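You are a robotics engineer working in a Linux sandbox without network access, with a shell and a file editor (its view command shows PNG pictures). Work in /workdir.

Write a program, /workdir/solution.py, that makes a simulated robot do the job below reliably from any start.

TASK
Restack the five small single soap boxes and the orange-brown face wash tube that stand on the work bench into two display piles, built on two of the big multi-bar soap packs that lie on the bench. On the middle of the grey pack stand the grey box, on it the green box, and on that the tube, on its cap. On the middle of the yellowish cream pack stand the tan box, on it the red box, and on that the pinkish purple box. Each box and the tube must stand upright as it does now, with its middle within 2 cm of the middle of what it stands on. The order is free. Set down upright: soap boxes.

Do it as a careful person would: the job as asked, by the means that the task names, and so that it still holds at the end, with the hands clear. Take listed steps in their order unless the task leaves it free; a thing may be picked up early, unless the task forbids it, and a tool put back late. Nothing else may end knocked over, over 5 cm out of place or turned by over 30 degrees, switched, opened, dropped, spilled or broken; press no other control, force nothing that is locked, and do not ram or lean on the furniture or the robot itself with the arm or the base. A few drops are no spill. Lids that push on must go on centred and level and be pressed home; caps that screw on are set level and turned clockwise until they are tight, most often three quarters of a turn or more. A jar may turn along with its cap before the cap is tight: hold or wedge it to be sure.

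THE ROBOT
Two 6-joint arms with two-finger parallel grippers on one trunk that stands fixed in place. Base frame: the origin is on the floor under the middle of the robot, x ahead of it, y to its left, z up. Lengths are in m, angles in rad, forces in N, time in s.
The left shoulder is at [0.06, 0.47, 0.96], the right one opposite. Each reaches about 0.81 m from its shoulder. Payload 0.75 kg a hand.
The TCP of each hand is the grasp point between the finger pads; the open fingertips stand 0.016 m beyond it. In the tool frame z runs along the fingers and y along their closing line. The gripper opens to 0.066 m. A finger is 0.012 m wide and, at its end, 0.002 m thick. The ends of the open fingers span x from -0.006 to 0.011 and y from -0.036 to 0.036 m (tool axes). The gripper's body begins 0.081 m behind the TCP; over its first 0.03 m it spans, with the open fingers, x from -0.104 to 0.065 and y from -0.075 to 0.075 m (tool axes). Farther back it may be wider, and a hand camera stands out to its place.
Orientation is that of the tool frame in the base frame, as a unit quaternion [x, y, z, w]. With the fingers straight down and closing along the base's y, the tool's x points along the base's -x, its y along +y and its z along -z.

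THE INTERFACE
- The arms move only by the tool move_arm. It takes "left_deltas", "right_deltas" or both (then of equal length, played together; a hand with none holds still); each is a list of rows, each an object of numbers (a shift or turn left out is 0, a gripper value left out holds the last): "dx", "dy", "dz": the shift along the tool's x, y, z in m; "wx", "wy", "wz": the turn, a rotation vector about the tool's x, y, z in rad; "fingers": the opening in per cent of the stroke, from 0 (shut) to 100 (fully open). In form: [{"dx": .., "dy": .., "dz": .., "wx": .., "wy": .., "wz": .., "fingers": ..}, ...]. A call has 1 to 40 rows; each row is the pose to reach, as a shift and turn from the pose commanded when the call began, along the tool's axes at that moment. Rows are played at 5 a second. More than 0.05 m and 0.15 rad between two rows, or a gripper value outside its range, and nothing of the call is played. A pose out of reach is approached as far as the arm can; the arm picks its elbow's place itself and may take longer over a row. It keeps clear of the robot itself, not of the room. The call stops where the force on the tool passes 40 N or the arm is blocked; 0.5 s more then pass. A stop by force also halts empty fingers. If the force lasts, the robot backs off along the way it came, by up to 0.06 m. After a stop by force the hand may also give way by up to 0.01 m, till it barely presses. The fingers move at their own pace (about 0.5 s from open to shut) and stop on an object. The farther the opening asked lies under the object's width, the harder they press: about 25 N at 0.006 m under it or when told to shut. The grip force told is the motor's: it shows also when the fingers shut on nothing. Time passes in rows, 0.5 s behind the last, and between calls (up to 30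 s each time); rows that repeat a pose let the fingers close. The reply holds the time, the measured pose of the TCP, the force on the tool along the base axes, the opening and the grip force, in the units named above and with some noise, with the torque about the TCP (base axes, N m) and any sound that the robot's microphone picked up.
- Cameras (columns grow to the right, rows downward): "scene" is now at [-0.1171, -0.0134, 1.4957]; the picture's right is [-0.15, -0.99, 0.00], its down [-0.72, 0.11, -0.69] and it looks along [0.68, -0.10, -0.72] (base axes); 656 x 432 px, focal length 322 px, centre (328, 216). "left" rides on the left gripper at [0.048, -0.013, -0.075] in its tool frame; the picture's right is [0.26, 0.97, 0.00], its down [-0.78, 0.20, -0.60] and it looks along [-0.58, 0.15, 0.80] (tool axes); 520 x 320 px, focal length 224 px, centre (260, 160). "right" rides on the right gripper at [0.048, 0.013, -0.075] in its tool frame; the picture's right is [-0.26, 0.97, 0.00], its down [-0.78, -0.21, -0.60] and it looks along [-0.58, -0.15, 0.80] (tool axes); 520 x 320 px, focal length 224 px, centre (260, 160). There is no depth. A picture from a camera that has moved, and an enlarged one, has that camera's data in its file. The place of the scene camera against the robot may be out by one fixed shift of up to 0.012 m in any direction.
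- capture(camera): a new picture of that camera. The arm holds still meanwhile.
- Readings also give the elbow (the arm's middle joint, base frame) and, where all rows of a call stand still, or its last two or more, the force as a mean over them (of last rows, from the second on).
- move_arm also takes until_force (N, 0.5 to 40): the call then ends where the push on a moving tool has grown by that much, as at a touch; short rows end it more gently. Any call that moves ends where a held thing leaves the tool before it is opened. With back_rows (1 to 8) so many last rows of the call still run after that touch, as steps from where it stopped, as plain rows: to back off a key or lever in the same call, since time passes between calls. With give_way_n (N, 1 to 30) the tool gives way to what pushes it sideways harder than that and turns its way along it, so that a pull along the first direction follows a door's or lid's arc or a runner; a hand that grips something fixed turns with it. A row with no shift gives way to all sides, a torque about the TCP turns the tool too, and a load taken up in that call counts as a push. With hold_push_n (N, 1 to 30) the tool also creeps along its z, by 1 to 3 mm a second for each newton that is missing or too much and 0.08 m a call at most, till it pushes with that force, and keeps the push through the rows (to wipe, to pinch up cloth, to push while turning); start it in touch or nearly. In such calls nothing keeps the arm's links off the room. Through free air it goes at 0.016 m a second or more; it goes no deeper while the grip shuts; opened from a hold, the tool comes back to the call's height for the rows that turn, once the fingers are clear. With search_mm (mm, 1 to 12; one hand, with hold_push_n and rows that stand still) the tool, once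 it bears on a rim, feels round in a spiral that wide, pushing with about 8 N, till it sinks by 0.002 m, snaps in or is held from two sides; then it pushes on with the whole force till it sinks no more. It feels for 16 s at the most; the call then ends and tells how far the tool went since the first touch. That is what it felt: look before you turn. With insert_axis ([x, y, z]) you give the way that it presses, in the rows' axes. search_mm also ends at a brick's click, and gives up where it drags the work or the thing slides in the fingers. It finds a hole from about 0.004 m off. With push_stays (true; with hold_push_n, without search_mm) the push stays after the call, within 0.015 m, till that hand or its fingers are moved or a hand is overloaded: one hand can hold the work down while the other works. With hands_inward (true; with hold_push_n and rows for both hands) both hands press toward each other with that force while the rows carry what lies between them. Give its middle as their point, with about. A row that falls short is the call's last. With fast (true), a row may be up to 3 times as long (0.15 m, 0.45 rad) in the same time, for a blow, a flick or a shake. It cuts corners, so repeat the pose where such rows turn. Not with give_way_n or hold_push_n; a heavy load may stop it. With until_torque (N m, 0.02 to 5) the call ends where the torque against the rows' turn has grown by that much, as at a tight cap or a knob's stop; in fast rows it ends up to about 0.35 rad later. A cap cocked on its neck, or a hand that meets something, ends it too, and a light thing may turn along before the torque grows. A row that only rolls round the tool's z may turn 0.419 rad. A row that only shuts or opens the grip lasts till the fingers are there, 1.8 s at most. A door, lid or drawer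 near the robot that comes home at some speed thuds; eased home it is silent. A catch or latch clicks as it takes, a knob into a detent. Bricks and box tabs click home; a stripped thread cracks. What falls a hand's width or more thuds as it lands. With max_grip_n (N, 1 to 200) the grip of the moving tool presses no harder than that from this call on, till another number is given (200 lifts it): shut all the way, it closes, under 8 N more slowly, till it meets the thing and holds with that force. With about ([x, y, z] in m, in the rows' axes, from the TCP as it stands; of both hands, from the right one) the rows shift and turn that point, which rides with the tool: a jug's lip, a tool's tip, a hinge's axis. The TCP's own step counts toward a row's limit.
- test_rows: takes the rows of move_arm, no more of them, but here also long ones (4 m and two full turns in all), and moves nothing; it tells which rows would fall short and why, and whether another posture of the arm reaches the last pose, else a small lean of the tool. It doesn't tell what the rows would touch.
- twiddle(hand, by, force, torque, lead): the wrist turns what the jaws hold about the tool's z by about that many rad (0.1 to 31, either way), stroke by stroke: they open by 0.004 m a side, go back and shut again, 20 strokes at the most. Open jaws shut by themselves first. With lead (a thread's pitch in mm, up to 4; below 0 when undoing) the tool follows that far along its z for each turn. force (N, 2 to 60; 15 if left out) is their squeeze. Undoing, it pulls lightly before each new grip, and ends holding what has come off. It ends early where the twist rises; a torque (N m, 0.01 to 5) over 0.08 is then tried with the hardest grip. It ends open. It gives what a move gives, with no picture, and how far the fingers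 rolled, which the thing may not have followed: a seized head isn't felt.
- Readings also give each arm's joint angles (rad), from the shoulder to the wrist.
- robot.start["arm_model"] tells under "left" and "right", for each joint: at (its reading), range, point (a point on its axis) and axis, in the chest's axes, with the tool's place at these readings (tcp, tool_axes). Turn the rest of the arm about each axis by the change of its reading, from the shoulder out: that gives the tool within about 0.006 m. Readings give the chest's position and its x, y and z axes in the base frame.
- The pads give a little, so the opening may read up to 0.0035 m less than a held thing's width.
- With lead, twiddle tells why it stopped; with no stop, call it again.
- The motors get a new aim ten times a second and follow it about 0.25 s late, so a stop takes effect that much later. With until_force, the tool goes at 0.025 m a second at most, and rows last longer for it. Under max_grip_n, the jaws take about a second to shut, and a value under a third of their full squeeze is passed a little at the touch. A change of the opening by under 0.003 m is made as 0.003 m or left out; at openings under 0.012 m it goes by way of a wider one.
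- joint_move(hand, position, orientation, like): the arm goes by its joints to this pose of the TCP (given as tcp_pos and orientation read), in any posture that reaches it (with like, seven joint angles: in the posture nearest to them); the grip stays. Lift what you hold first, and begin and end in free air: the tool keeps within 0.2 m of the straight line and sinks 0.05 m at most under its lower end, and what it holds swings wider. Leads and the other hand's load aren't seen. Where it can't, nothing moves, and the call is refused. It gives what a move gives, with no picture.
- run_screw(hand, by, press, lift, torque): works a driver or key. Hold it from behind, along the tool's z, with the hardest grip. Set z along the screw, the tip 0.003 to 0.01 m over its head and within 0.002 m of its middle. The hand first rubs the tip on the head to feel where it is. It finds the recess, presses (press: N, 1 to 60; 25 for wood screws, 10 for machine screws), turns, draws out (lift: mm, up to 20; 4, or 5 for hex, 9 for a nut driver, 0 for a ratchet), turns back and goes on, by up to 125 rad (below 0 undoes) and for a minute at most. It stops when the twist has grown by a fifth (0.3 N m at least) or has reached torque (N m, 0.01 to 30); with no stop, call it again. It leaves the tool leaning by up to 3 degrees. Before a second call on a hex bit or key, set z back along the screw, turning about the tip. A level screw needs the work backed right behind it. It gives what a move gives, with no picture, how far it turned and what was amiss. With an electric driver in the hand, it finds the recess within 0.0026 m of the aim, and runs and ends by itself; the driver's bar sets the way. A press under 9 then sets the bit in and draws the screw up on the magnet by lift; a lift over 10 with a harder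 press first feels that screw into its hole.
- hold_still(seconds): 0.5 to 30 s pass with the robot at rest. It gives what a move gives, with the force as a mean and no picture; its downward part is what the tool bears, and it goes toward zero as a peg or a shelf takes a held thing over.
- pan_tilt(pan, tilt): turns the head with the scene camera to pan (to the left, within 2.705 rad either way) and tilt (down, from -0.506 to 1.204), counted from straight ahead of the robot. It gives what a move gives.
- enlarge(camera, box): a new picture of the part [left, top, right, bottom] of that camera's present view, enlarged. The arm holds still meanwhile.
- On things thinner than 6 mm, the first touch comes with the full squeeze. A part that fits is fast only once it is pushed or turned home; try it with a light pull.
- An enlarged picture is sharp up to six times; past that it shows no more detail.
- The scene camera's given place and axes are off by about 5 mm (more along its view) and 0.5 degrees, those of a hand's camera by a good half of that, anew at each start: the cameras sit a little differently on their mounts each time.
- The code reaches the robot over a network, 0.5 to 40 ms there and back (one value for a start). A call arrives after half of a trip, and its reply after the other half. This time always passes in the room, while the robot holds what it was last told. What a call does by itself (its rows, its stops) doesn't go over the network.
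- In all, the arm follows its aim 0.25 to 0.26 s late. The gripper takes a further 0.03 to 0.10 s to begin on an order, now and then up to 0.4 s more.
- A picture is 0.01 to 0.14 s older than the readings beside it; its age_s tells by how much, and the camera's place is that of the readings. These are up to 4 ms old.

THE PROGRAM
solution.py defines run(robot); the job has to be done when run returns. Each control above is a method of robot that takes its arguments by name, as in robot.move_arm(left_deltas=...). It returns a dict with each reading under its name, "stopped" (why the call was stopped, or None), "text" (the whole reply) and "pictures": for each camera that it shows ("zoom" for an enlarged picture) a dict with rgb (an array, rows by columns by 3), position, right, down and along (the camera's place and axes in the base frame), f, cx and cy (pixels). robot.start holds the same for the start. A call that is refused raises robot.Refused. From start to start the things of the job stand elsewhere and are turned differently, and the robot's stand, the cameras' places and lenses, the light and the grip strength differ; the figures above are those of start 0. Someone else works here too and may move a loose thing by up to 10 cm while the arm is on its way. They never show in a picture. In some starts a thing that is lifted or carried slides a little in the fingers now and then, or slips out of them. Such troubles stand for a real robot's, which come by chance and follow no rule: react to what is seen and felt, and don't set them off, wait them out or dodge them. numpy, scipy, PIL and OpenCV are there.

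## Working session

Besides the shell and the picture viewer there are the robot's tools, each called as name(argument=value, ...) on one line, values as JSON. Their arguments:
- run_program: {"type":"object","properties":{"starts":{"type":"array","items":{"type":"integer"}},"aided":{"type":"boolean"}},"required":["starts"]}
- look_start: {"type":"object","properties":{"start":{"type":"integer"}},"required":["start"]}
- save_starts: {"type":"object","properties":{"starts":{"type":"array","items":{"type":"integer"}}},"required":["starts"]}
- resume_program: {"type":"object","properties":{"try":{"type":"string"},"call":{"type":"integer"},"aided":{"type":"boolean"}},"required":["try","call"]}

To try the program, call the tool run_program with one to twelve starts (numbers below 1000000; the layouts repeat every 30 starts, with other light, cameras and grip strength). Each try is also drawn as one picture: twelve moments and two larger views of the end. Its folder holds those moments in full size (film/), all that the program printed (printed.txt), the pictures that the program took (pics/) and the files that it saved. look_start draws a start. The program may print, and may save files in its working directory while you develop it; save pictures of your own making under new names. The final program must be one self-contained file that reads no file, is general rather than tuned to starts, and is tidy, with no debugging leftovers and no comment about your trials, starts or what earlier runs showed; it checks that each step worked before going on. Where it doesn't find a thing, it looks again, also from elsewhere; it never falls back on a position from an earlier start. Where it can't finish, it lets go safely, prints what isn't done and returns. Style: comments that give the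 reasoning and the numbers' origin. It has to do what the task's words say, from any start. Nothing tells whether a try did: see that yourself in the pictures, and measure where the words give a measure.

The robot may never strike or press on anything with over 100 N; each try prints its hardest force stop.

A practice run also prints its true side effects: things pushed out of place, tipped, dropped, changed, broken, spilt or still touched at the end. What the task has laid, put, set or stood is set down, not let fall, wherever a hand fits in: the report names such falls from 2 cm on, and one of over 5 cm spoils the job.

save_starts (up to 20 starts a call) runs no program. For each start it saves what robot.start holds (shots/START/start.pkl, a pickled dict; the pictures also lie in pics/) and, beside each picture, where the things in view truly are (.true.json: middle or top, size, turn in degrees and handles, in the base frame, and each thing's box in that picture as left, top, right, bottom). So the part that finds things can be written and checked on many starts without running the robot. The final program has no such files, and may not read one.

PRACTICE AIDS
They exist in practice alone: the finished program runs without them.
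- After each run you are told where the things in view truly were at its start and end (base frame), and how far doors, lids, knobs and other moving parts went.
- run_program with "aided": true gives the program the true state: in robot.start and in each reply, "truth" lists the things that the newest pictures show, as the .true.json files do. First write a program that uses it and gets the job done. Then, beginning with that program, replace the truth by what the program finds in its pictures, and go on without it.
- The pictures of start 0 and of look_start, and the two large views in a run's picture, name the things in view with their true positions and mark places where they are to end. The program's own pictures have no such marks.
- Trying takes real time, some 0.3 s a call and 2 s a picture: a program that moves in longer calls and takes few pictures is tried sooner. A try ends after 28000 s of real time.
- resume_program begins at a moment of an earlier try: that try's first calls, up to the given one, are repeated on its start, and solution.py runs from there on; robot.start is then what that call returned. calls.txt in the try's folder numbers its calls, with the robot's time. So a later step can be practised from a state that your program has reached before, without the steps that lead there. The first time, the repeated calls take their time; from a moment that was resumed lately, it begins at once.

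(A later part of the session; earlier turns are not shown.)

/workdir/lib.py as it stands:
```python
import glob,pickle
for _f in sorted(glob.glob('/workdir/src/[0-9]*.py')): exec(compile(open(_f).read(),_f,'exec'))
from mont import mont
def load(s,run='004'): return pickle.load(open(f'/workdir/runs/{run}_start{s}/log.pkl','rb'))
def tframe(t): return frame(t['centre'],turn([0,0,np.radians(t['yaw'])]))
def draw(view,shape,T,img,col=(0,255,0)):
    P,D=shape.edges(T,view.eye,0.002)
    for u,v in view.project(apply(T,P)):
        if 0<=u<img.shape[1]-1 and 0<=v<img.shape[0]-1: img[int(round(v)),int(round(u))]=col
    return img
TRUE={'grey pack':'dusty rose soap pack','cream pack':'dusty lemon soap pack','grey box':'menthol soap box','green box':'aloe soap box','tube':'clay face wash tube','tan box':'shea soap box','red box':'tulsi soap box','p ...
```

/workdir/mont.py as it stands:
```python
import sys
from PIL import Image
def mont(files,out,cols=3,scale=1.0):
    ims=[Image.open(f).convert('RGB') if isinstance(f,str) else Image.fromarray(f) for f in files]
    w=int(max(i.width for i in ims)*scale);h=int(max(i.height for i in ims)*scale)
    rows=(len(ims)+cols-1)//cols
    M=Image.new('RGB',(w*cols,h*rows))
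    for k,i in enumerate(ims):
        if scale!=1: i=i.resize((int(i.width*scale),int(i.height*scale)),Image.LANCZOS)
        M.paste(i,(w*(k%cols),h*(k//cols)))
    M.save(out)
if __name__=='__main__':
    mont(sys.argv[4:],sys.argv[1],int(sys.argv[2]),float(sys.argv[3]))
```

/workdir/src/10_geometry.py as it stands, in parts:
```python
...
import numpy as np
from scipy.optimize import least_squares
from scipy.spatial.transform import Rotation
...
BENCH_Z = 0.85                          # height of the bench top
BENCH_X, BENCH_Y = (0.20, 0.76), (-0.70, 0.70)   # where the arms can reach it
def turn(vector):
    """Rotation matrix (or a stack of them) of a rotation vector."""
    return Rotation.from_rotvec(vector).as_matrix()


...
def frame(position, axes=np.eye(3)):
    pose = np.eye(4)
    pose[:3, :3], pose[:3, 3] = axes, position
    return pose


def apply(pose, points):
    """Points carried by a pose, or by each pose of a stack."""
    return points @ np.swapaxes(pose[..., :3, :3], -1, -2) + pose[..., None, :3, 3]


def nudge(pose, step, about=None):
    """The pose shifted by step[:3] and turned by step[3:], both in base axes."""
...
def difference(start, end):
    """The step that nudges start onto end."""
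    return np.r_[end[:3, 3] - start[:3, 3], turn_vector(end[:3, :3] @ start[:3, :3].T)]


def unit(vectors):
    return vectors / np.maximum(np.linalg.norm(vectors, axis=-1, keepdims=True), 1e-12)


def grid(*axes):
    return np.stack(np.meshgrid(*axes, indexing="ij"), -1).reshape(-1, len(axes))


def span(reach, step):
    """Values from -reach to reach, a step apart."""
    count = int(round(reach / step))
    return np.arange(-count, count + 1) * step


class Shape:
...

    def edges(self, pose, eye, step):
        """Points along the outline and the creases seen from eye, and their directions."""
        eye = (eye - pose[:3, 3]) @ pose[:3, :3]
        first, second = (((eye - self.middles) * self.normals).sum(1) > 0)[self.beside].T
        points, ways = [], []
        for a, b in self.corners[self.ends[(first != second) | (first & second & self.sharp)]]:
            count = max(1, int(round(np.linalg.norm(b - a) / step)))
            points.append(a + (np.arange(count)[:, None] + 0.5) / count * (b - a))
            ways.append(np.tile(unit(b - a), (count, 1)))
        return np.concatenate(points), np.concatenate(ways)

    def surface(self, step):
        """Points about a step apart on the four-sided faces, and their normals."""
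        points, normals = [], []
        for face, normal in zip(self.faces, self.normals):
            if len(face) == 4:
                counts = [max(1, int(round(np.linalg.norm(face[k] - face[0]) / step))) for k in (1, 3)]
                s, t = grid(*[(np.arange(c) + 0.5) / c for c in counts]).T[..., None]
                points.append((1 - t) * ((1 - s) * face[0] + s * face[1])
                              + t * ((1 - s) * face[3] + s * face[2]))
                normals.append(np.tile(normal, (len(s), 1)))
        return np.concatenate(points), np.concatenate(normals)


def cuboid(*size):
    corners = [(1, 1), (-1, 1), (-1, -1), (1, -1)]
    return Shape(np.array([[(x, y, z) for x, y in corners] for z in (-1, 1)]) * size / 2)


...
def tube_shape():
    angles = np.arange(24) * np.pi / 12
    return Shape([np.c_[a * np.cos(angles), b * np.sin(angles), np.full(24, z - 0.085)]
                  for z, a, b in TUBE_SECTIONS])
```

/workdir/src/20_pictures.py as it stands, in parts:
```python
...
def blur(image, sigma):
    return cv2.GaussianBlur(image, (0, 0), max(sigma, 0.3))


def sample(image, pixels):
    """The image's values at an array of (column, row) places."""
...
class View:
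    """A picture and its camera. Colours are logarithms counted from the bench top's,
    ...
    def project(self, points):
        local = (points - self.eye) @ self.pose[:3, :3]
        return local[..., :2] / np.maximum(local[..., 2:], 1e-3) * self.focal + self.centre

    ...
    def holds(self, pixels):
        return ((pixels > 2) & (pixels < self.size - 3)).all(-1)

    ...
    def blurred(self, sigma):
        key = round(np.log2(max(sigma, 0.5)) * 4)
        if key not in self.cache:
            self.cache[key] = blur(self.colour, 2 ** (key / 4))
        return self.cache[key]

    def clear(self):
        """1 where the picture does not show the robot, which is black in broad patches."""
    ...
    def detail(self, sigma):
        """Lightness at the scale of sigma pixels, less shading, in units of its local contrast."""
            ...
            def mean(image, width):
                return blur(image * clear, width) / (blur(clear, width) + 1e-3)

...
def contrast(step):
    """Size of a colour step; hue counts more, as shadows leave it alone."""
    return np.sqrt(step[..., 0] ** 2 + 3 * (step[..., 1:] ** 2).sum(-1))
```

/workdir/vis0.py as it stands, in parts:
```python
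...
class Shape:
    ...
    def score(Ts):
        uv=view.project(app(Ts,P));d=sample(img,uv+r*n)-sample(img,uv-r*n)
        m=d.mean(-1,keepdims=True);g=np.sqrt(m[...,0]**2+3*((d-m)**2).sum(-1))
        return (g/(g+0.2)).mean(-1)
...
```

```bash
cd /workdir; cat > src/30_things.py <<'E'
# ---------------------------------------------------------------- things, and how they are seen

PRINT_SCALES = (0.002, 0.0009)          # the patterns repeat every 10 mm, letters are 1 mm strokes


class Thing:
    """One of the job's things: its form, its colours, where it is and the print seen on it."""

    def __init__(self, name, size, shape, top, side):
        self.name, self.size, self.shape = name, np.array(size), shape
        self.colours = np.array([side, top])
        self.pose = None
        self.spots, self.spot_normals = shape.surface(0.011)
        self.skin, self.skin_normals = shape.surface(0.0016)
        self.print = np.zeros((len(self.skin), len(PRINT_SCALES)), np.float32)
        self.sharpness = np.zeros(len(self.skin))       # 0 where the print is not yet known

    @property
    def position(self):
        return self.pose[:3, 3]

    @property
    def is_tube(self):
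        return self.name == "tube"


def job_things():
    """Sizes in m. Colours (lightness, redness, yellowness against the bench top) are the
    medians of a face that looks up and of one that looks sideways. The drawn outlines are a
    little smaller than the things: boxes have eased edges, packs lie in clear film."""
    box = (0.09, 0.037, 0.064), cuboid(0.0895, 0.0364, 0.0634)
    things = [
        Thing("red box", *box, (-0.26, 0.29, 0.25), (-0.79, 0.37, 0.29)),
        Thing("purple box", *box, (-0.16, 0.17, -0.04), (-0.65, 0.23, -0.02)),
        Thing("tan box", *box, (-0.17, 0.12, 0.23), (-0.59, 0.10, 0.25)),
        Thing("green box", *box, (-0.06, -0.03, 0.17), (-0.51, -0.01, 0.19)),
        Thing("tube", (0.064, 0.044, 0.17), tube_shape(), (-0.35, 0.29, 0.33), (-0.70, 0.29, 0.33)),
        Thing("cream pack", (0.081, 0.138, 0.056), cuboid(0.078, 0.134, 0.055),
              (-0.19, 0.02, 0.10), (-0.48, 0.04, 0.17)),
        Thing("grey pack", (0.072, 0.132, 0.059), cuboid(0.069, 0.128, 0.058),
              (-0.20, 0.0, -0.02), (-0.50, 0.0, 0.0)),
        Thing("grey box", *box, (-0.03, -0.03, -0.02), (-0.68, -0.01, -0.01)),
    ]
    return {thing.name: thing for thing in things}


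def unhidden(view, pose, others):
    """A picture that is 1 where neither the robot nor a nearer thing is in the way."""
    free = view.clear().copy()
    for other, where in others:
        corners = apply(where, other.shape.corners)
        nearer = np.linalg.norm(where[:3, 3] - view.eye) < np.linalg.norm(pose[:3, 3] - view.eye) - 1e-6
        if nearer and ((corners - view.eye) @ view.pose[:3, 2]).min() > 0.01:
            hull = cv2.convexHull(np.clip(view.project(corners), -1e4, 1e4).astype(np.int32))
            cv2.fillConvexPoly(free, hull, 0)
    return free


def facing(view, pose, points, normals):
    """Cosine between the faces' normals and the way to the camera."""
    return (unit(view.eye - apply(pose, points)) * (normals @ np.swapaxes(pose[..., :3, :3], -1, -2))).sum(-1)


def likeness(features, colour):
    """0 to 1: how well features agree with a colour. The bare bench is as pale as
    some of the things, but those are printed all over."""
    vivid = np.hypot(*colour[1:])
    off = ((features[..., 0] - colour[0]) / 0.25) ** 2
    off += ((features[..., 1:3] - colour[1:]) ** 2).sum(-1) / (0.028 + 0.17 * vivid) ** 2
    return np.exp(-off / 2) * np.clip((features[..., 3] - 0.015) / 0.025 + (vivid > 0.3), 0, 1)


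def colour_score(view, thing, poses, scale):
    """For each pose, the share of the thing's seen faces that shows its colours."""
    features = view.features(scale)
    maps = np.dstack([np.where(view.clear() > 0, likeness(features, colour), 0.3)
                      for colour in thing.colours]).astype(np.float32)
    scores = []
    for some in np.array_split(poses, len(poses) // 500 + 1):
        pixels = view.project(apply(some, thing.spots))
        weight = np.maximum(facing(view, some, thing.spots, thing.spot_normals), 0)
        side, top = np.moveaxis(sample(maps, pixels), -1, 0)
        value = np.where(some[:, 2, :3] @ thing.spot_normals.T > 0.7, top, side)
        scores.append((np.where(view.holds(pixels), value, 0.2) * weight).sum(1) / weight.sum(1))
    return np.concatenate(scores)


def edge_points(view, thing, pose, step):
    """Points on the thing's seen edges, their pixels and the edges' directions in the picture."""
    points, ways = thing.shape.edges(pose, view.eye, step)
    pixels = view.project(apply(pose, points))
    along = unit(view.project(apply(pose, points + 1e-4 * ways)) - pixels)
    return points, pixels, along, along[:, ::-1] * [1, -1]


def edge_score(view, thing, pose, poses, width, free=None):
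    """For each of the poses near pose, how much of its edges the picture shows within width."""
    points, _, _, across = edge_points(view, thing, pose, 0.004)
    reach = max(width * view.scale(pose[:3, 3]), 0.8)
    image = view.blurred(0.6 * reach)
    pixels = view.project(apply(poses, points))
    step = contrast(sample(image, pixels + reach * across) - sample(image, pixels - reach * across))
    seen = view.holds(pixels) * sample(view.clear() if free is None else free, pixels)
    return (seen * step / (step + 0.2) + (1 - seen) * 0.25).mean(-1)


def known_print(view, thing, pose, stride=1):
    """Indices of the learnt skin points that face the camera."""
    known = np.flatnonzero(thing.sharpness > 0)[::stride]
    return known[facing(view, pose, thing.skin[known], thing.skin_normals[known]) > 0.25]


def print_score(view, thing, pose, poses, level, free=None):
    """For each of the poses near pose, the correlation of the learnt print with the
    picture and the area of print (m^2) that it rests on."""
    known = known_print(view, thing, pose, 3)
    image = view.detail(PRINT_SCALES[level] * view.scale(pose[:3, 3]))
    pixels = view.project(apply(poses, thing.skin[known]))
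    seen = view.holds(pixels) * sample(view.clear() if free is None else free, pixels)
    value, learnt = sample(image, pixels), thing.print[known, level]
    norm = np.sqrt((seen * value ** 2).sum(-1) * (seen * learnt ** 2).sum(-1))
    return (seen * value * learnt).sum(-1) / (norm + 5), seen.sum(-1) * 3 * 0.0016 ** 2


def learn_print(view, thing, pose, others):
    """Keep the print of those parts of the thing that this view shows best so far."""
    pixels = view.project(apply(pose, thing.skin))
    scale = view.scale(pose[:3, 3])
    margin = 2 * int(0.002 * scale) + 1
    free = cv2.erode(unhidden(view, pose, others), np.ones((margin, margin), np.uint8))
    cosine = facing(view, pose, thing.skin, thing.skin_normals)
    sharpness = np.where(cosine > 0.25, cosine * scale, 0) * view.holds(pixels) * (sample(free, pixels) > 0.99)
    better = sharpness > 1.6 * thing.sharpness
    if better.any():
        for level, size in enumerate(PRINT_SCALES):
            thing.print[better, level] = sample(view.detail(size * scale), pixels[better])
        thing.sharpness[better] = sharpness[better]


def misfit(view, thing, pose, others, reach):
    """A function that tells how badly a pose within reach of this one explains the picture:
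    the gaps from the thing's edges to the picture's, and the differences of the print."""
    scale, free = view.scale(pose[:3, 3]), unhidden(view, pose, others)
    points, pixels, along, across = edge_points(view, thing, pose, 0.003)
    seen = view.holds(pixels) & (sample(free, pixels) > 0.99)
    points, pixels, along, across = points[seen], pixels[seen], along[seen], across[seen]
    radius = max(2, int(round(reach * scale)))
    offsets = np.arange(-radius - 2, radius + 3)
    lines = pixels[:, None] + offsets[:, None] * across[:, None]
    profile = np.mean([sample(view.blurred(0.7), lines + k * scale * along[:, None])
                       for k in span(0.0012, 0.0006)], axis=0)
    strength, offsets = contrast(profile[:, 2:] - profile[:, :-2]), offsets[1:-1]
    best = (strength * np.exp(-0.5 * (offsets / radius) ** 2))[:, 1:-1].argmax(1) + 1
    before, peak, after = (strength[np.arange(len(best)), best + k] for k in (-1, 0, 1))
    fraction = np.clip(0.5 * (before - after) / np.minimum(before - 2 * peak + after, -1e-6), -1, 1)
    found = pixels + (offsets[best] + fraction)[:, None] * across
    weight = peak / (peak + 0.1) / (0.4 + 0.3 * radius)

    level = 0 if reach > 0.002 else 1
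    known = known_print(view, thing, pose, 2)
    pixels = view.project(apply(pose, thing.skin[known]))
    known = known[view.holds(pixels) & (sample(free, pixels) > 0.99)]
    image = view.detail(PRINT_SCALES[level] * scale) if len(known) else view.clear()
    skin, learnt = thing.skin[known], thing.print[known, level]

    def residuals(trial):
        gaps = ((view.project(apply(trial, points)) - found) * across).sum(1) * weight
        prints = smooth_sample(image, view.project(apply(trial, skin))) - learnt
        return np.r_[0.5 * gaps / np.sqrt(1 + np.abs(gaps)), 0.3 * prints]   # far gaps count little
    return residuals


def smooth_sample(image, pixels):
    """As sample, but free of its 1/32 pixel steps, so that it can be differentiated."""
    return map_coordinates(image, pixels[:, ::-1].T, order=1, mode="nearest")


def fit(sights, poses_of, spread, start=None, reaches=(0.003, 0.0015, 0.001)):
    """The parameters that best explain the sights, a list of (view, thing, others).
    poses_of gives a pose for each sight; spread is how far from zero a parameter may be expected."""
    values = np.zeros(len(spread)) if start is None else start
    for reach in reaches:
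        terms = [misfit(view, thing, pose, others, reach)
                 for (view, thing, others), pose in zip(sights, poses_of(values))]

        def residuals(trial):
            return np.concatenate([term(pose) for term, pose in zip(terms, poses_of(trial))] + [trial / spread])

        values = least_squares(residuals, values, x_scale=spread, max_nfev=8, xtol=1e-3).x
    return values


def peaks(scores, places, count, apart):
    """Indices of the best scores whose places lie apart from each other."""
    chosen, scores = [], scores.astype(float)
    while len(chosen) < count and np.isfinite(scores.max()):
        chosen.append(scores.argmax())
        scores[np.linalg.norm(places - places[chosen[-1]], axis=1) < apart] = -np.inf
    return chosen


def slide(values):
    """The step of a thing that moves by x, y and yaw on a level face."""
    values = np.asarray(values, float)
    return np.concatenate([values[..., :2], np.zeros(values.shape[:-1] + (3,)), values[..., 2:]], -1)


def rest_height(thing, axes):
    return -(thing.shape.corners @ axes[2]).min()


def search_bench(view, thing, rest, known):
    """The best pose of the thing on the bench, lying as rest has it, and its score.
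    known are the other things with their poses: it cannot be where they are."""
    height = BENCH_Z + rest_height(thing, rest)
    scale = view.scale(np.array([0.47, 0.0, height]))
    places = grid(np.arange(*BENCH_X, 0.006), np.arange(*BENCH_Y, 0.006), [height])
    for other, where in known:
        local = np.abs(apply(np.linalg.inv(where), places))
        places = places[(local > other.size / 2 + 0.015).any(1)]
    features = view.features(scale)
    alike = blur(np.maximum(*[likeness(features, colour) for colour in thing.colours]), 0.012 * scale)
    alike = sample(alike, view.project(places))
    places = places[alike >= max(np.sort(alike)[-1200], 0.5 * alike.max())]
    spins = turn(grid([0], [0], np.arange(12) * np.pi / 12)) @ rest
    poses = np.array([frame(place, spin) for place in places for spin in spins])
    colours = colour_score(view, thing, poses, scale)
    results = []
    for index in peaks(colours, poses[:, :3, 3], 4, 0.035):
        trials = []
        for yaw in span(0.7, 0.1):
            turned = nudge(poses[index], slide([0, 0, yaw]))
            near = nudge(turned, slide(grid(span(0.012, 0.002), span(0.012, 0.002), [0])))
            edges = edge_score(view, thing, turned, near, 0.0018)
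            trials.append((edges.max(), near[edges.argmax()]))
        edges, best = map(np.array, zip(*trials))
        total = edges + 0.5 * colour_score(view, thing, best, scale)
        pose = best[total.argmax()]
        near = nudge(pose, slide(grid(span(0.002, 0.001), span(0.002, 0.001), span(0.06, 0.02))))
        edges = edge_score(view, thing, pose, near, 0.0012)
        pose = near[edges.argmax()]
        results.append((edges.max() + 0.5 * colour_score(view, thing, pose[None], scale)[0], pose))
    return sorted(results, key=lambda result: -result[0])


E
sed -i 's/^from scipy.optimize import least_squares/from scipy.ndimage import map_coordinates\nfrom scipy.optimize import least_squares/' src/10_geometry.py
cat >> lib.py <<'E'
def mosaic(pics):
    x0=[int(round(pics[0]['cx']-p['cx'])) for p in pics]
    rgb=np.zeros((pics[0]['rgb'].shape[0],x0[-1]+656,3),np.uint8)
    for p,x in zip(pics,x0): rgb[:,x:x+656]=p['rgb']
    return dict(pics[0],rgb=rgb)
E
cat > t6.py <<'E'
from lib import *
import time,sys
CAM=pickle.load(open('cam2.pkl','rb'))
for s in range(12):
    L=load(s);TR={t['name']:t for t in L[2][1]['truth']}
    v=View(mosaic([r['pictures']['zoom'] for t,r,_ in L if t=='tile']));true=View(L[2][1]['pictures']['scene']);true.pose=CAM[s]
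    TH=job_things();known=[];o=[];t0=time.time()
    for n,th in TH.items():
        R=search_bench(v,th,np.eye(3),known);sc,T=R[0];known.append((th,T));T0=tframe(TR[TRUE[n]])
        C=CAM[s]@np.linalg.inv(v.pose);p=(C@T)[:3,3];p=CAM[s][:3,3]+(p-CAM[s][:3,3])*(T0[2,3]-CAM[s][2,3])/(p[2]-CAM[s][2,3])
        dy=(np.degrees(np.arctan2(T[1,0],T[0,0]))-TR[TRUE[n]]['yaw']+90)%180-90
        oth=[a for a,b in R if np.linalg.norm((b-T)[:3,3])>0.02]
        o.append('%s %.0f/%.0f %.2f|%.2f'%(n[:3]+n[-3:-2],np.linalg.norm(p-T0[:3,3])*1e3,dy,sc,oth[0] if oth else 0))
    print(s,'  '.join(o),'%.1fs'%(time.time()-t0))
E
time python3 t6.py
```

```text
0 redb 1/-1 1.01|0.65  purb 1/1 0.96|0.65  tanb 0/-0 0.95|0.62  greb 0/-0 0.82|0.60  tubu 1/1 0.94|0.74  crea 0/0 0.84|0.69  grea 1/-1 0.80|0.62  greb 0/-0 0.96|0.68 12.1s
1 redb 1/-0 1.08|0.80  purb 1/-0 1.01|0.76  tanb 0/-0 0.97|0.68  greb 1/-0 0.84|0.58  tubu 7/-1 0.87|0.66  crea 0/-1 0.77|0.68  grea 0/1 0.72|0.58  greb 0/1 0.96|0.60 12.6s
2 redb 1/-0 1.03|0.66  purb 1/1 0.89|0.66  tanb 0/1 0.83|0.60  greb 0/-0 0.91|0.64  tubu 1/0 0.86|0.59  crea 2/2 0.73|0.64  grea 1/0 0.72|0.64  greb 1/-0 0.90|0.70 12.2s
3 redb 1/-0 1.06|0.67  purb 1/-1 0.97|0.71  tanb 1/-1 1.00|0.73  greb 1/-0 0.93|0.64  tubu 13/0 0.83|0.75  crea 1/0 0.80|0.68  grea 0/0 0.79|0.67  greb 1/-0 0.93|0.62 13.0s
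4 redb 1/-0 1.05|0.75  purb 1/1 0.83|0.53  tanb 1/-1 0.94|0.61  greb 0/-0 0.87|0.52  tubu 1/61 0.80|0.77  crea 1/1 0.87|0.70  grea 1/1 0.77|0.66  greb 0/1 0.98|0.74 8.9s
5 redb 0/-1 1.02|0.65  purb 1/1 0.92|0.62  tanb 1/-1 0.86|0.54  greb 1/-1 0.93|0.56  tubu 1/-3 0.90|0.64  crea 0/-0 0.79|0.64  grea 1/-2 0.74|0.63  greb 0/-1 0.92|0.60 9.5s
6 redb 1/-0 1.01|0.65  purb 0/1 0.92|0.63  tanb 1/-0 0.90|0.65  greb 3/1 0.77|0.64  tubu 3/1 0.87|0.70  crea 1/0 0.78|0.66  grea 0/-0 0.77|0.62  greb 0/-0 0.99|0.61 10.0s
7 redb 0/1 1.01|0.67  purb 1/1 0.87|0.60  tanb 1/1 0.89|0.54  greb 1/-0 0.85|0.57  tubu 1/-0 0.87|0.70  crea 2/1 0.71|0.68  grea 1/-1 0.68|0.64  greb 0/-0 1.00|0.71 8.3s
8 redb 1/-0 1.03|0.66  purb 0/1 0.93|0.66  tanb 0/1 0.86|0.61  greb 1/-0 0.86|0.56  tubu 608/42 0.64|0.60  crea 3/1 0.68|0.64  grea 0/1 0.77|0.65  greb 0/-0 0.88|0.62 11.4s
9 redb 0/-0 1.05|0.68  purb 1/-0 0.97|0.70  tanb 1/-1 1.00|0.74  greb 0/-0 0.95|0.56  tubu 2/1 0.88|0.84  crea 1/0 0.85|0.69  grea 0/-0 0.80|0.69  greb 0/-0 0.98|0.79 11.5s
10 redb 1/-0 1.01|0.67  purb 0/-1 0.89|0.70  tanb 0/-0 0.92|0.61  greb 1/-1 0.88|0.56  tubu 0/-1 0.89|0.67  crea 2/-0 0.71|0.66  grea 2/-2 0.72|0.61  greb 1/-0 0.93|0.61 11.4s
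11 redb 0/-1 1.09|0.70  purb 1/-0 0.93|0.67  tanb 1/-0 0.95|0.65  greb 1/-0 0.97|0.59  tubu 2/-0 0.84|0.72  crea 1/-0 0.82|0.72  grea 1/1 0.81|0.67  greb 0/-0 0.90|0.60 11.9s
real	2m14.951s
user	2m17.183s
sys	0m2.886s
```

```bash
cd /workdir; python3 - <<'E'
import re
p='src/30_things.py';s=open(p).read()
a=s.index('def colour_score(');b=s.index('def edge_points(')
s=s[:a]+'''def likeness_maps(view, thing, scale):
    """Pictures of the likeness to the thing's side, to its top and to either."""
    if thing.name not in view.cache:
        side, top = (likeness(view.features(scale), colour) for colour in thing.colours)
        maps = np.dstack([side, top, np.maximum(side, top)]).astype(np.float32)
        view.cache[thing.name] = np.where(view.clear()[..., None] > 0, maps, np.float32(0.3))
    return view.cache[thing.name]


def colour_score(view, thing, poses, scale):
    """For each pose, the share of the thing's seen faces that shows its colours."""
    maps, scores = likeness_maps(view, thing, scale), []
    for some in np.array_split(poses, len(poses) // 500 + 1):
        pixels = view.project(apply(some, thing.spots))
        weight = np.maximum(facing(view, some, thing.spots, thing.spot_normals), 0)
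        side, top, _ = np.moveaxis(sample(maps, pixels), -1, 0)
        value = np.where(some[:, 2, :3] @ thing.spot_normals.T > 0.7, top, side)
        scores.append((np.where(view.holds(pixels), value, 0.2) * weight).sum(1) / weight.sum(1))
    return np.concatenate(scores)


'''+s[b:]
a=s.index('def edge_points(');b=s.index('def known_print(')
s=s[:a]+'''def edge_points(view, thing, pose, step):
    """Points on the thing's seen edges, their pixels, the ways along and (outward) across
    the edges in the picture, and which of them are outline."""
    points, ways, outline = thing.shape.edges(pose, view.eye, step)
    pixels = view.project(apply(pose, points))
    along = unit(view.project(apply(pose, points + 1e-4 * ways)) - pixels)
    across = along[:, ::-1] * [1, -1]
    across *= np.where(((pixels - pixels.mean(0)) * across).sum(1, keepdims=True) < 0, -1, 1)
    return points, pixels, along, across, outline


def outline_score(view, thing, pose, poses, width, scale, free=None):
    """For each of the poses near pose: how much of its edges the picture shows within width,
    and how much more of the thing's colours lie just inside its outline than outside."""
    points, _, along, across, outline = edge_points(view, thing, pose, 0.005)
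    near = view.scale(pose[:3, 3])
    reach = max(width * near, 0.8)
    image = view.blurred(0.6 * reach)
    pixels = view.project(apply(poses, points))
    # A true edge keeps its sign over some millimetres; the print's little steps do not.
    step = contrast(sum(sample(image, pixels + k * near * along + reach * across)
                        - sample(image, pixels + k * near * along - reach * across)
                        for k in (-0.003, 0, 0.003)) / 3)
    seen = view.holds(pixels) * sample(view.clear() if free is None else free, pixels)
    edges = (seen * step / (step + 0.2) + (1 - seen) * 0.25).mean(-1)
    alike = likeness_maps(view, thing, scale)[..., 2].copy()
    rim, out = pixels[:, outline], near * across[outline]
    drop = seen[:, outline] * (sample(alike, rim - 0.005 * out) - sample(alike, rim + 0.008 * out))
    return edges + 0.5 * drop.mean(-1)


'''+s[b:]
s=s.replace("points, pixels, along, across = edge_points(view, thing, pose, 0.003)","points, pixels, along, across, _ = edge_points(view, thing, pose, 0.003)")
a=s.index('def search_bench(')
s=s[:a]+'''def search_bench(view, thing, rest, known):
    """Likely poses of the thing on the bench, lying as rest has it: (score, pose), best first.
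    known are the other things with their poses: it cannot be where they are."""
    height = BENCH_Z + rest_height(thing, rest)
    scale = view.scale(np.array([0.47, 0.0, height]))
    places = grid(np.arange(*BENCH_X, 0.007), np.arange(*BENCH_Y, 0.007), [height])
    for other, where in known:
        local = np.abs(apply(np.linalg.inv(where), places))
        places = places[(local > other.size / 2 + 0.015).any(1)]
    alike = sample(blur(likeness_maps(view, thing, scale)[..., 2], 0.012 * scale), view.project(places))
    places = places[alike >= max(np.sort(alike)[-2000], 0.4 * alike.max())]
    laid = frame((0, 0, 0), rest)
    poses = nudge(laid, np.c_[np.repeat(places, 6, 0), np.zeros((6 * len(places), 2)),
                              np.tile(np.arange(6) * np.pi / 6, len(places))])
    results = []
    for index in peaks(colour_score(view, thing, poses, scale), poses[:, :3, 3], 5, 0.04):
        pose = poses[index]
        for shift, step, yaws, width in ((0.02, 0.004, span(np.pi / 2, np.pi / 18), 0.003),
                                         (0.006, 0.002, span(0.2, 0.05), 0.0018),
                                         (0.002, 0.001, span(0.04, 0.02), 0.0012)):
            trials = []
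            for turned in nudge(pose, slide(grid([0], [0], yaws))):
                near = nudge(turned, slide(grid(span(shift, step), span(shift, step), [0])))
                scores = outline_score(view, thing, turned, near, width, scale)
                trials.append((scores.max(), near[scores.argmax()]))
            scores, best = map(np.array, zip(*trials))
            scores = scores + 0.5 * colour_score(view, thing, best, scale)
            pose = best[scores.argmax()]
        results.append((scores.max(), pose))
    return sorted(results, key=lambda result: -result[0])


'''
open(p,'w').write(s)
p='src/10_geometry.py';s=open(p).read()
a=s.index('    def edges(');b=s.index('    def surface(')
s=s[:a]+'''    def edges(self, pose, eye, step):
        """Points along the edges seen from eye, their directions, and which are outline."""
        eye = (eye - pose[:3, 3]) @ pose[:3, :3]
        first, second = (((eye - self.middles) * self.normals).sum(1) > 0)[self.beside].T
        seen = np.flatnonzero((first != second) | (first & second & self.sharp))
        a, b = np.moveaxis(self.corners[self.ends[seen]], 1, 0)
        counts = np.maximum(1, np.round(np.linalg.norm(b - a, axis=1) / step)).astype(int)
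        edge = np.repeat(np.arange(len(seen)), counts)
        share = np.concatenate([(np.arange(count) + 0.5) / count for count in counts])
        return a[edge] + share[:, None] * (b - a)[edge], unit(b - a)[edge], (first != second)[seen][edge]

'''+s[b:]
open(p,'w').write(s)
E
sed -i 's/P,D=shape.edges/P,D,_=shape.edges/' lib.py; export OMP_NUM_THREADS=1 OPENBLAS_NUM_THREADS=1; time python3 t6.py
```

```text
0 redb 0/-1 1.31|0.81  purb 1/1 1.32|0.00  tanb 1/-0 1.24|0.76  greb 0/-0 1.14|0.71  tubu 0/1 1.17|0.74  crea 0/1 1.20|0.85  grea 1/-0 1.05|0.78  greb 0/-0 1.27|0.75 9.9s
1 redb 1/-0 1.44|0.89  purb 1/-0 1.33|0.82  tanb 0/-0 1.29|0.76  greb 1/-0 1.13|0.66  tubu 1/0 1.15|0.82  crea 1/-1 1.06|0.76  grea 0/0 1.01|0.63  greb 0/1 1.30|0.00 7.5s
2 redb 1/-0 1.36|0.77  purb 1/2 1.11|0.85  tanb 1/-0 1.07|0.63  greb 0/-0 1.21|0.71  tubu 1/1 1.02|0.84  crea 1/1 1.05|0.83  grea 1/-1 0.96|0.84  greb 0/-0 1.11|0.76 9.2s
3 redb 1/-1 1.42|0.76  purb 1/-0 1.27|0.78  tanb 0/-1 1.36|0.83  greb 0/-0 1.23|0.74  tubu 2/1 1.23|0.99  crea 1/-0 1.11|0.80  grea 1/-0 1.01|0.84  greb 0/-0 1.26|0.00 8.7s
4 redb 1/-0 1.37|0.79  purb 0/2 1.10|0.63  tanb 1/-1 1.26|0.65  greb 0/-0 1.21|0.69  tubu 1/0 1.19|0.98  crea 1/1 1.22|0.81  grea 1/1 1.08|0.91  greb 0/1 1.31|0.87 10.0s
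5 redb 0/-1 1.33|0.76  purb 1/-0 1.28|0.63  tanb 0/1 1.18|0.00  greb 1/-1 1.28|0.63  tubu 1/-2 1.11|0.96  crea 0/-0 1.14|0.84  grea 0/0 1.07|0.89  greb 0/-1 1.26|0.70 8.5s
6 redb 0/1 1.35|0.67  purb 0/1 1.27|0.00  tanb 1/-0 1.18|0.74  greb 1/-2 1.04|0.75  tubu 3/-0 1.01|0.89  crea 1/0 1.09|0.80  grea 0/-0 1.08|0.80  greb 0/-0 1.36|0.00 8.3s
7 redb 0/1 1.36|0.00  purb 0/2 1.22|0.00  tanb 1/-0 1.23|0.64  greb 0/-1 1.17|0.61  tubu 1/-1 1.10|0.92  crea 2/1 1.01|0.86  grea 1/-1 0.95|0.74  greb 0/-0 1.41|0.78 10.0s
8 redb 1/-0 1.38|0.77  purb 0/1 1.25|0.45  tanb 0/1 1.13|0.68  greb 1/-0 1.15|0.45  tubu 582/-65 0.74|0.71  crea 4/1 0.90|0.71  grea 0/0 1.06|0.78  greb 0/-0 1.14|0.00 10.4s
9 redb 0/-0 1.40|0.71  purb 1/-1 1.29|0.80  tanb 1/-1 1.32|0.84  greb 0/-0 1.26|0.70  tubu 1/-0 1.17|1.08  crea 2/0 1.17|0.84  grea 0/0 1.06|0.79  greb 0/-0 1.33|0.81 9.9s
10 redb 1/-0 1.32|0.78  purb 0/1 1.17|0.85  tanb 0/-0 1.24|0.68  greb 1/-0 1.17|0.71  tubu 0/-0 1.08|0.76  crea 2/0 1.04|0.75  grea 1/0 1.04|0.76  greb 1/-0 1.33|0.00 10.1s
11 redb 0/-1 1.43|0.78  purb 2/-1 1.26|0.82  tanb 1/-0 1.29|0.87  greb 1/-0 1.31|0.65  tubu 3/-1 1.00|0.93  crea 1/-1 1.11|0.86  grea 1/1 0.99|0.79  greb 1/-0 1.23|0.74 9.9s
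real	1m54.282s
user	1m53.711s
sys	0m0.837s
```

```bash
cd /workdir; export OMP_NUM_THREADS=1 OPENBLAS_NUM_THREADS=1; cat > t7.py <<'E'
from lib import *
ims=[]
for s in [0,2,3,4,5,6,7,8,11]:
    L=load(s)
    v=View(mosaic([r['pictures']['zoom'] for t,r,_ in L if t=='tile']))
    F=v.features(v.scale(np.array([.47,0,.88])))
    bare=((F[...,0]>-0.35)&(np.hypot(F[...,1],F[...,2])<0.05)&(F[...,3]<0.035)).astype(np.float32)
    xs=np.arange(.95,.15,-.004);ys=np.arange(.9,-.9,-.004)
    px=v.project(grid(xs,ys,[BENCH_Z]));b=(sample(bare,px)*v.holds(px)).reshape(len(xs),len(ys))
    c=sample(mosaic([r['pictures']['zoom'] for t,r,_ in L if t=='tile'])['rgb'],px).reshape(len(xs),len(ys),3).copy()
    c[b>.5,1]=255;ims.append(c)
mont(ims,'pics/a.png',3,1.4)
E
python3 t7.py
```

```text
(no output)
```

View /workdir/pics/a.png

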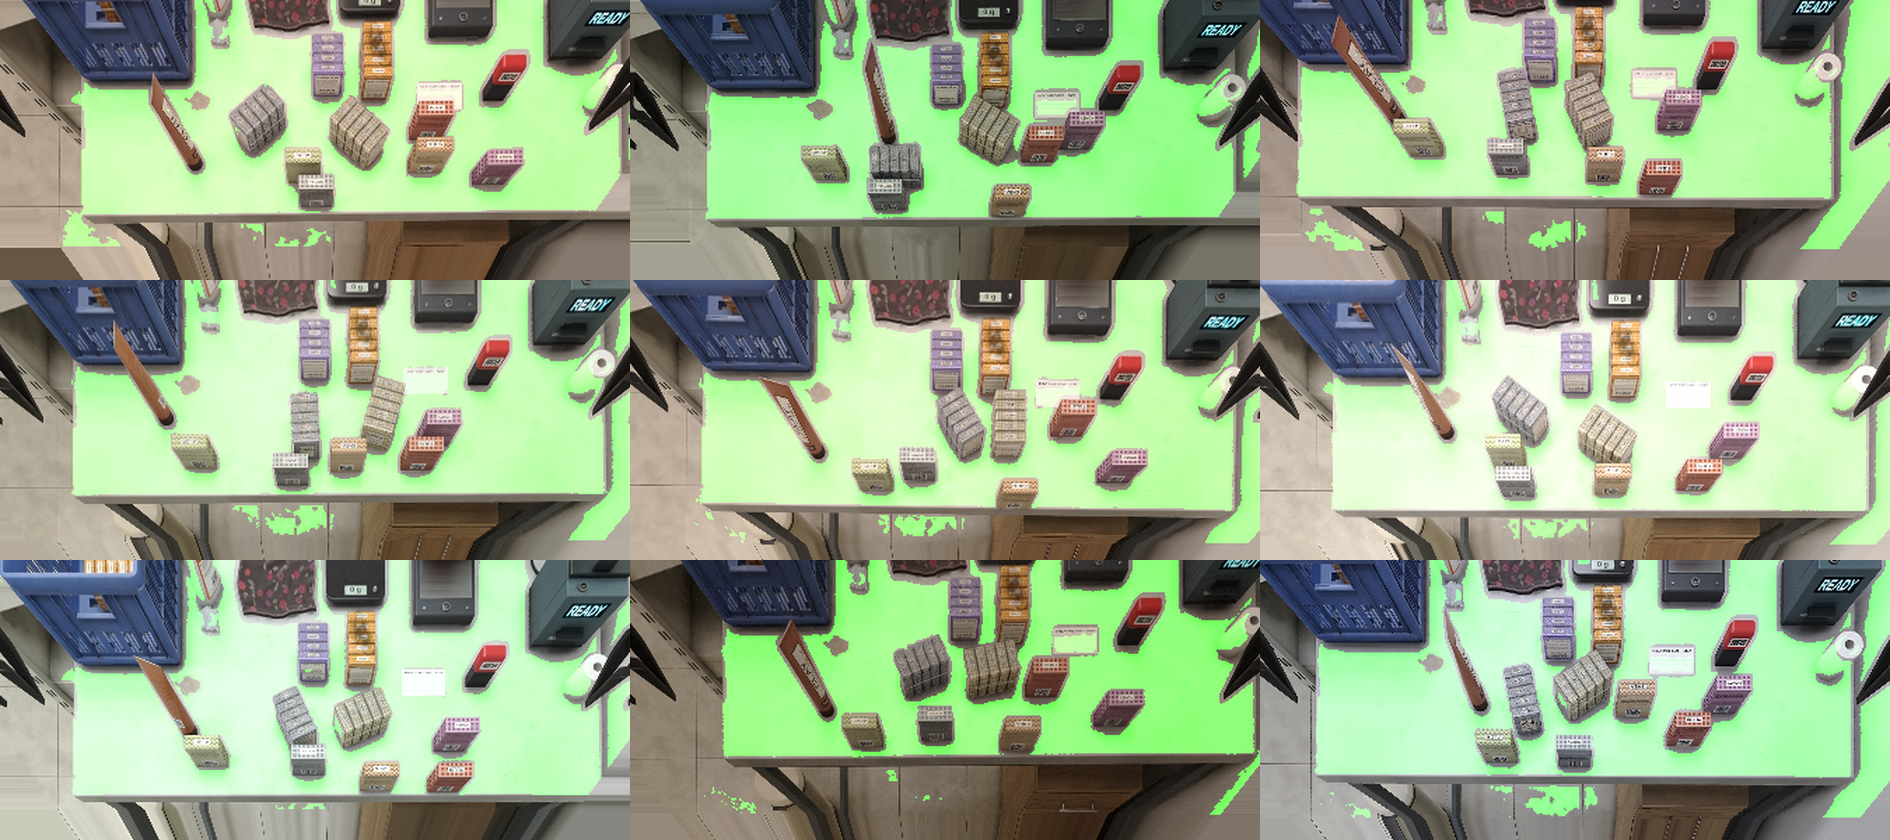

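```bash
cd /workdir; export OMP_NUM_THREADS=1 OPENBLAS_NUM_THREADS=1; cat >> src/30_things.py <<'E'
def agreement(view, thing, pose, others):
    """How well the picture bears the pose out: the print's correlation, the area of print
    that was seen (m^2) and the outline's score."""
    free = unhidden(view, pose, others)
    match, area = print_score(view, thing, pose, pose[None], 1, free)
    outline = outline_score(view, thing, pose, pose[None], 0.001, view.scale(pose[:3, 3]), free)
    return float(match[0]), float(area[0]), float(outline[0])


def track(view, thing, guess, reach, others, spread):
    """The thing's pose, sought up to reach to either side of the guess as the camera sees it.
    spread is the doubt in the guess (shifts and turns), for what the picture leaves open."""
    distance = np.linalg.norm(guess[:3, 3] - view.eye)
    ray = (guess[:3, 3] - view.eye) / distance
    side = unit(np.cross(ray, view.pose[:3, 1]))
    swings = np.array([side, np.cross(ray, side)]) / distance
    scale, free = view.scale(guess[:3, 3]), unhidden(view, guess, others)

    def around(pose, shift, step, width):
        turns = grid(span(shift, step), span(shift, step)) @ swings
        poses = nudge(pose, np.c_[0 * turns, turns], view.eye)
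        return poses, (outline_score(view, thing, pose, poses, width, scale, free)
                       + print_score(view, thing, pose, poses, 0, free)[0])

    poses, scores = around(guess, reach, 0.0025, 0.003)
    scores += 0.5 * colour_score(view, thing, poses, scale)
    depths = [0] if distance > 0.5 else span(0.012, 0.012)      # from afar depth hardly shows
    found = []
    for index in peaks(scores, poses[:, :3, 3], 3, 0.008):
        trials = []
        for depth, roll in grid(depths, span(0.06, 0.06)):
            near, values = around(nudge(poses[index], np.r_[depth * ray, roll * ray]), 0.003, 0.0015, 0.002)
            trials.append((values.max(), near[values.argmax()]))
        start = difference(guess, max(trials, key=lambda trial: trial[0])[1])
        pose = nudge(guess, fit([(view, thing, others)], lambda step: [nudge(guess, step)], spread, start))
        match, _, outline = agreement(view, thing, pose, others)
        found.append((match + outline, pose))
        if match > 0.7:
            break
    return max(found, key=lambda result: result[0])[1]


E
cat > t8.py <<'E'
from lib import *
import time,sys
CAM=pickle.load(open('cam2.pkl','rb'));np.set_printoptions(suppress=True,linewidth=200)
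OUT=[]
for s in range(12):
    L=load(s);TR={t['name']:t for t in L[2][1]['truth']};TH=job_things()
    w=View(L[2][1]['pictures']['scene']).white
    for n,th in TH.items(): th.pose=tframe(TR[TRUE[n]])
    al=[(t,t.pose) for t in TH.values()]
    for n,th in TH.items():
        r=[r for t,r,_ in L if t=='obj '+TRUE[n]][0];v=View(r['pictures']['zoom'],white=w);v.pose=CAM[s];learn_print(v,th,th.pose,al)
    k=0
    for tag,r,st in L:
        if not tag.startswith('hand'):continue
        h=tag[5:];n=['grey box','green box','tan box','red box'][k];k+=1;th=TH[n];v=View(r['pictures'][h]);t0=time.time()
        if not v.holds(v.project(th.position)-[0,30]): continue
        T=track(v,th,th.pose,0.04,al,np.r_[[.03]*3,[.08]*3]);a1=agreement(v,th,T,al)
        H=frame(st[h+'_tcp_pos'],Rotation.from_quat(st[h+'_orientation']).as_matrix())
        C=T@np.linalg.inv(th.pose);e1=difference(H,np.linalg.inv(C)@H)
        seen=[t for t in TH.values() if v.holds(v.project(t.position)) and np.linalg.norm(t.position-v.eye)<.55]
        def poses_of(x): C=H@np.linalg.inv(nudge(H,x));return [C@t.pose for t in seen]
        x=e1
        for reaches in((0.006,0.003),(0.0015,0.001)):
            oth=list(zip(seen,poses_of(x)));x=fit([(v,t,oth) for t in seen],poses_of,np.r_[[.01]*3,[.06]*3],x,reaches)
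        oth=list(zip(seen,poses_of(x)));a=[agreement(v,t,p,oth)[0] for t,p in oth]
        f=lambda e:'%5.1f %5.1f %5.1f | %4.1f %4.1f %4.1f'%(*(e[:3]*1e3),*np.degrees(e[3:]@H[:3,:3]))
        print(s,h[0],f(e1),'%.2f'%a1[0],' all:',f(x),np.round(a,1),'%.1fs'%(time.time()-t0))
E
time python3 t8.py
```

```text
0 l  -4.7  -5.4  -7.2 | -4.6 -3.4  0.6 0.67  all:   7.1  -6.8   1.4 | -1.6 -2.4  0.2 [-0.1  0.1  0.   0.2] 0.9s
0 l   1.8  -4.3  23.0 | -0.1 -0.1 -0.7 0.19  all:   2.8  -5.9  22.9 |  0.1  0.3 -0.5 [0.4 0.1 0.1 0.2] 0.8s
0 r   7.9   2.7   6.0 | -0.7 -2.3  1.3 0.73  all:   5.7  -1.8   5.8 | -0.2 -3.3  1.5 [0.6 0.8 0.3 0.4] 0.6s
1 l   4.0   1.9  -0.9 |  0.4  4.9 -3.2 0.79  all:   2.9   3.7  -4.0 | -0.8  4.4 -2.1 [-0.2 -0.2  0.5  0.6] 0.6s
1 l   3.2  -1.3  -9.4 |  1.6  4.0 -3.6 0.79  all:  -0.8   2.4  -3.4 | -0.1  2.6 -0.3 [ 0.1 -0.   0.1] 0.6s
1 r   4.7   3.7  -1.5 |  0.5 -1.4  0.8 0.74  all:   0.4   3.0  -2.2 |  1.7 -1.6  0.5 [0.8 0.7 0.6 0.5] 0.6s
1 r   7.0  -1.4   3.3 |  0.6  0.4  1.3 0.81  all:   1.2   5.4  -6.6 |  2.3 -0.6 -0.2 [0.8 0.4 0.5] 0.6s
2 l  -8.7  -1.1  -5.1 | -2.1  1.1  1.9 0.78  all:  -0.3   0.3  -2.2 | -0.2  1.2  2.3 [0.6 0.  0.5 0.8] 0.4s
2 r   3.5  -4.7  -1.7 | -1.8 -0.7  2.9 0.50  all:   2.4   0.0  -0.2 | -1.4  0.1  2.6 [0.7 0.8 0.8 0.1] 0.6s
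2 r   3.6   0.9   1.7 | -1.8  0.1  1.9 0.84  all:  -0.7   0.5  -0.7 | -0.9 -0.6  1.8 [0.5 0.3 0.3] 0.4s
3 l  -5.2   1.2   0.9 |  1.5  2.3  3.1 0.74  all:  -4.6   1.5  -2.1 |  1.8  1.4  2.1 [-0.4  0.3] 0.3s
3 r  -0.6   4.2   1.1 |  0.2  0.4 -1.5 0.36  all:  -0.2   1.8   4.1 |  0.7 -0.7 -3.2 [ 0.7  0.3  0.2 -0. ] 0.6s
3 r   7.7  -2.9  10.9 |  0.4 -0.2 -3.7 0.72  all:   6.4  -5.2   7.3 |  0.8 -1.0 -3.7 [0.8 0.5 0.4] 0.3s
4 l   5.5  -0.9  -1.3 |  1.1  0.4 -1.5 0.73  all:   1.7   0.5  -0.8 |  0.1  0.3 -1.6 [0.5 0.6 0.8] 0.6s
4 r   3.3   6.1   2.2 |  0.3 -1.7  5.5 0.76  all:  -1.9   6.0   1.1 |  1.4 -2.0  5.4 [0.6 0.7 0.6 0.7] 0.6s
5 l   2.3   4.8  -1.7 | -2.4  2.3  5.2 0.80  all:   1.5  -1.3   1.5 | -2.7  3.5  5.5 [0.8 0.6 0.8] 0.5s
5 l  -2.1  -0.7  -9.5 | -0.3  4.1  4.5 0.70  all:   0.6   0.5  -3.9 |  1.8  1.0  2.2 [0.  0.3 0.1] 0.5s
5 r   1.1  -0.9   1.4 |  2.7 -0.8  0.8 0.70  all:   5.3  -0.1   6.0 |  1.8 -0.6  1.0 [0.8 0.1 0.5 0.4] 0.5s
6 l   0.1  -0.4  -6.4 | -0.3  5.0 -1.1 0.75  all:   0.4   1.4  -6.5 | -0.3  4.7 -0.9 [0.7 0.5 0.5 0.7] 0.4s
6 l  -4.0  -5.0 -11.3 |  1.2  4.7 -1.5 0.69  all:  -2.5  -4.6  -9.7 |  1.5  4.9 -1.2 [0.7 0.5 0.7] 0.4s
6 r   2.2   1.8   4.7 |  0.8 -0.6  0.9 0.55  all:  -1.8   2.3   3.5 |  1.8 -0.8  0.6 [0.6 0.6] 0.4s
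7 l -10.8   7.3   7.2 |  1.3 -1.6 -0.8 0.69  all:  -3.6  -0.4   0.6 |  1.3 -1.4  0.9 [0.1 0.3 0.4 0.4] 0.7s
7 r   3.0  -3.4  -2.5 |  0.3  2.1 -1.3 0.68  all:  -0.1  -2.5  -3.4 |  1.3  2.0 -1.8 [0.7 0.6 0.5] 0.5s
8 l   5.0  -2.8   9.4 | -0.0 -0.3 -2.7 0.77  all:  -0.4  -7.3  12.2 | -1.1  0.7 -3.2 [-0.   0.5  0.8] 0.6s
8 l   1.3   0.6   1.9 | -2.4 -0.6 -2.6 0.62  all:   1.5   2.1   3.9 | -2.4 -0.5 -2.3 [0.7 0.8 0.3 0.7] 0.6s
8 r   0.4   2.6  -2.0 |  0.1  4.4 -1.4 0.67  all:   2.7   0.9  -4.4 | -0.2  3.8 -1.8 [0.5 0.7 0.1] 0.5s
8 r  -0.8   3.1  -1.1 | -1.0  4.4 -1.0 0.62  all:  -2.7   2.0  -7.3 | -0.2  3.6 -1.8 [0.6 0.6 0.3] 0.7s
9 l   3.5   2.8   4.8 |  2.6  2.6  3.1 0.72  all:  -0.0   0.8  -3.6 |  1.4  1.6  3.4 [0.7 0.3 0.6 0.8] 0.6s
9 l  -1.7  -5.5  -2.2 |  2.3  0.8  3.1 0.75  all:  -0.7  -0.3   4.6 |  2.9  1.9  2.7 [-0.   0.   0.1] 0.5s
9 r   2.4  -0.5  -5.8 |  0.3  2.5 -1.3 0.80  all:  -1.1   1.2  -5.1 |  1.2  2.8 -1.4 [0.8 0.6 0.7] 0.5s
9 r  -0.9  -1.2  -4.0 | -1.1  2.9 -1.1 0.88  all:   4.7  -0.3  -4.5 | -2.2  2.7 -0.9 [ 0.5  0.5  0.5 -0.1] 0.6s
10 l -12.3 -10.3  -2.3 | -4.4 -2.4  5.0 0.82  all:  -8.3  -6.1  -0.3 | -3.3 -2.8  5.0 [ 0.8 -0.   0.2  0.8] 0.6s
10 r   2.0  -0.5  -1.3 | -1.7  0.3  0.9 0.68  all:   2.0  -6.3  -1.0 | -1.6 -0.3  0.5 [0.8 0.8 0.7 0.5] 0.6s
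10 r   1.8  -3.2   1.7 | -1.6 -0.3  0.8 0.70  all:   2.0  -4.5  -1.3 | -1.6 -1.0  0.3 [0.8 0.8 0.7 0.5] 0.6s
11 l   4.8   3.2  -3.6 |  1.0  2.1  3.1 0.81  all:   0.5   2.4   0.1 |  0.8  2.8  2.1 [0.2 0.4 0.2 0.8] 0.6s
11 l  -0.7  -3.6  -4.0 |  2.4  1.2  1.7 0.71  all:  -0.6  -2.8  -5.3 |  2.4  0.9  2.0 [0.7 0.6 0.6 0.5] 0.6s
11 r  -0.5  -0.9   2.2 | -1.9  1.0 -0.3 0.61  all:  -1.6  -0.6  -1.1 | -1.3  0.7 -0.8 [0.7 0.7 0.4 0.5] 0.8s
real	0m29.943s
user	0m29.452s
sys	0m0.728s
```

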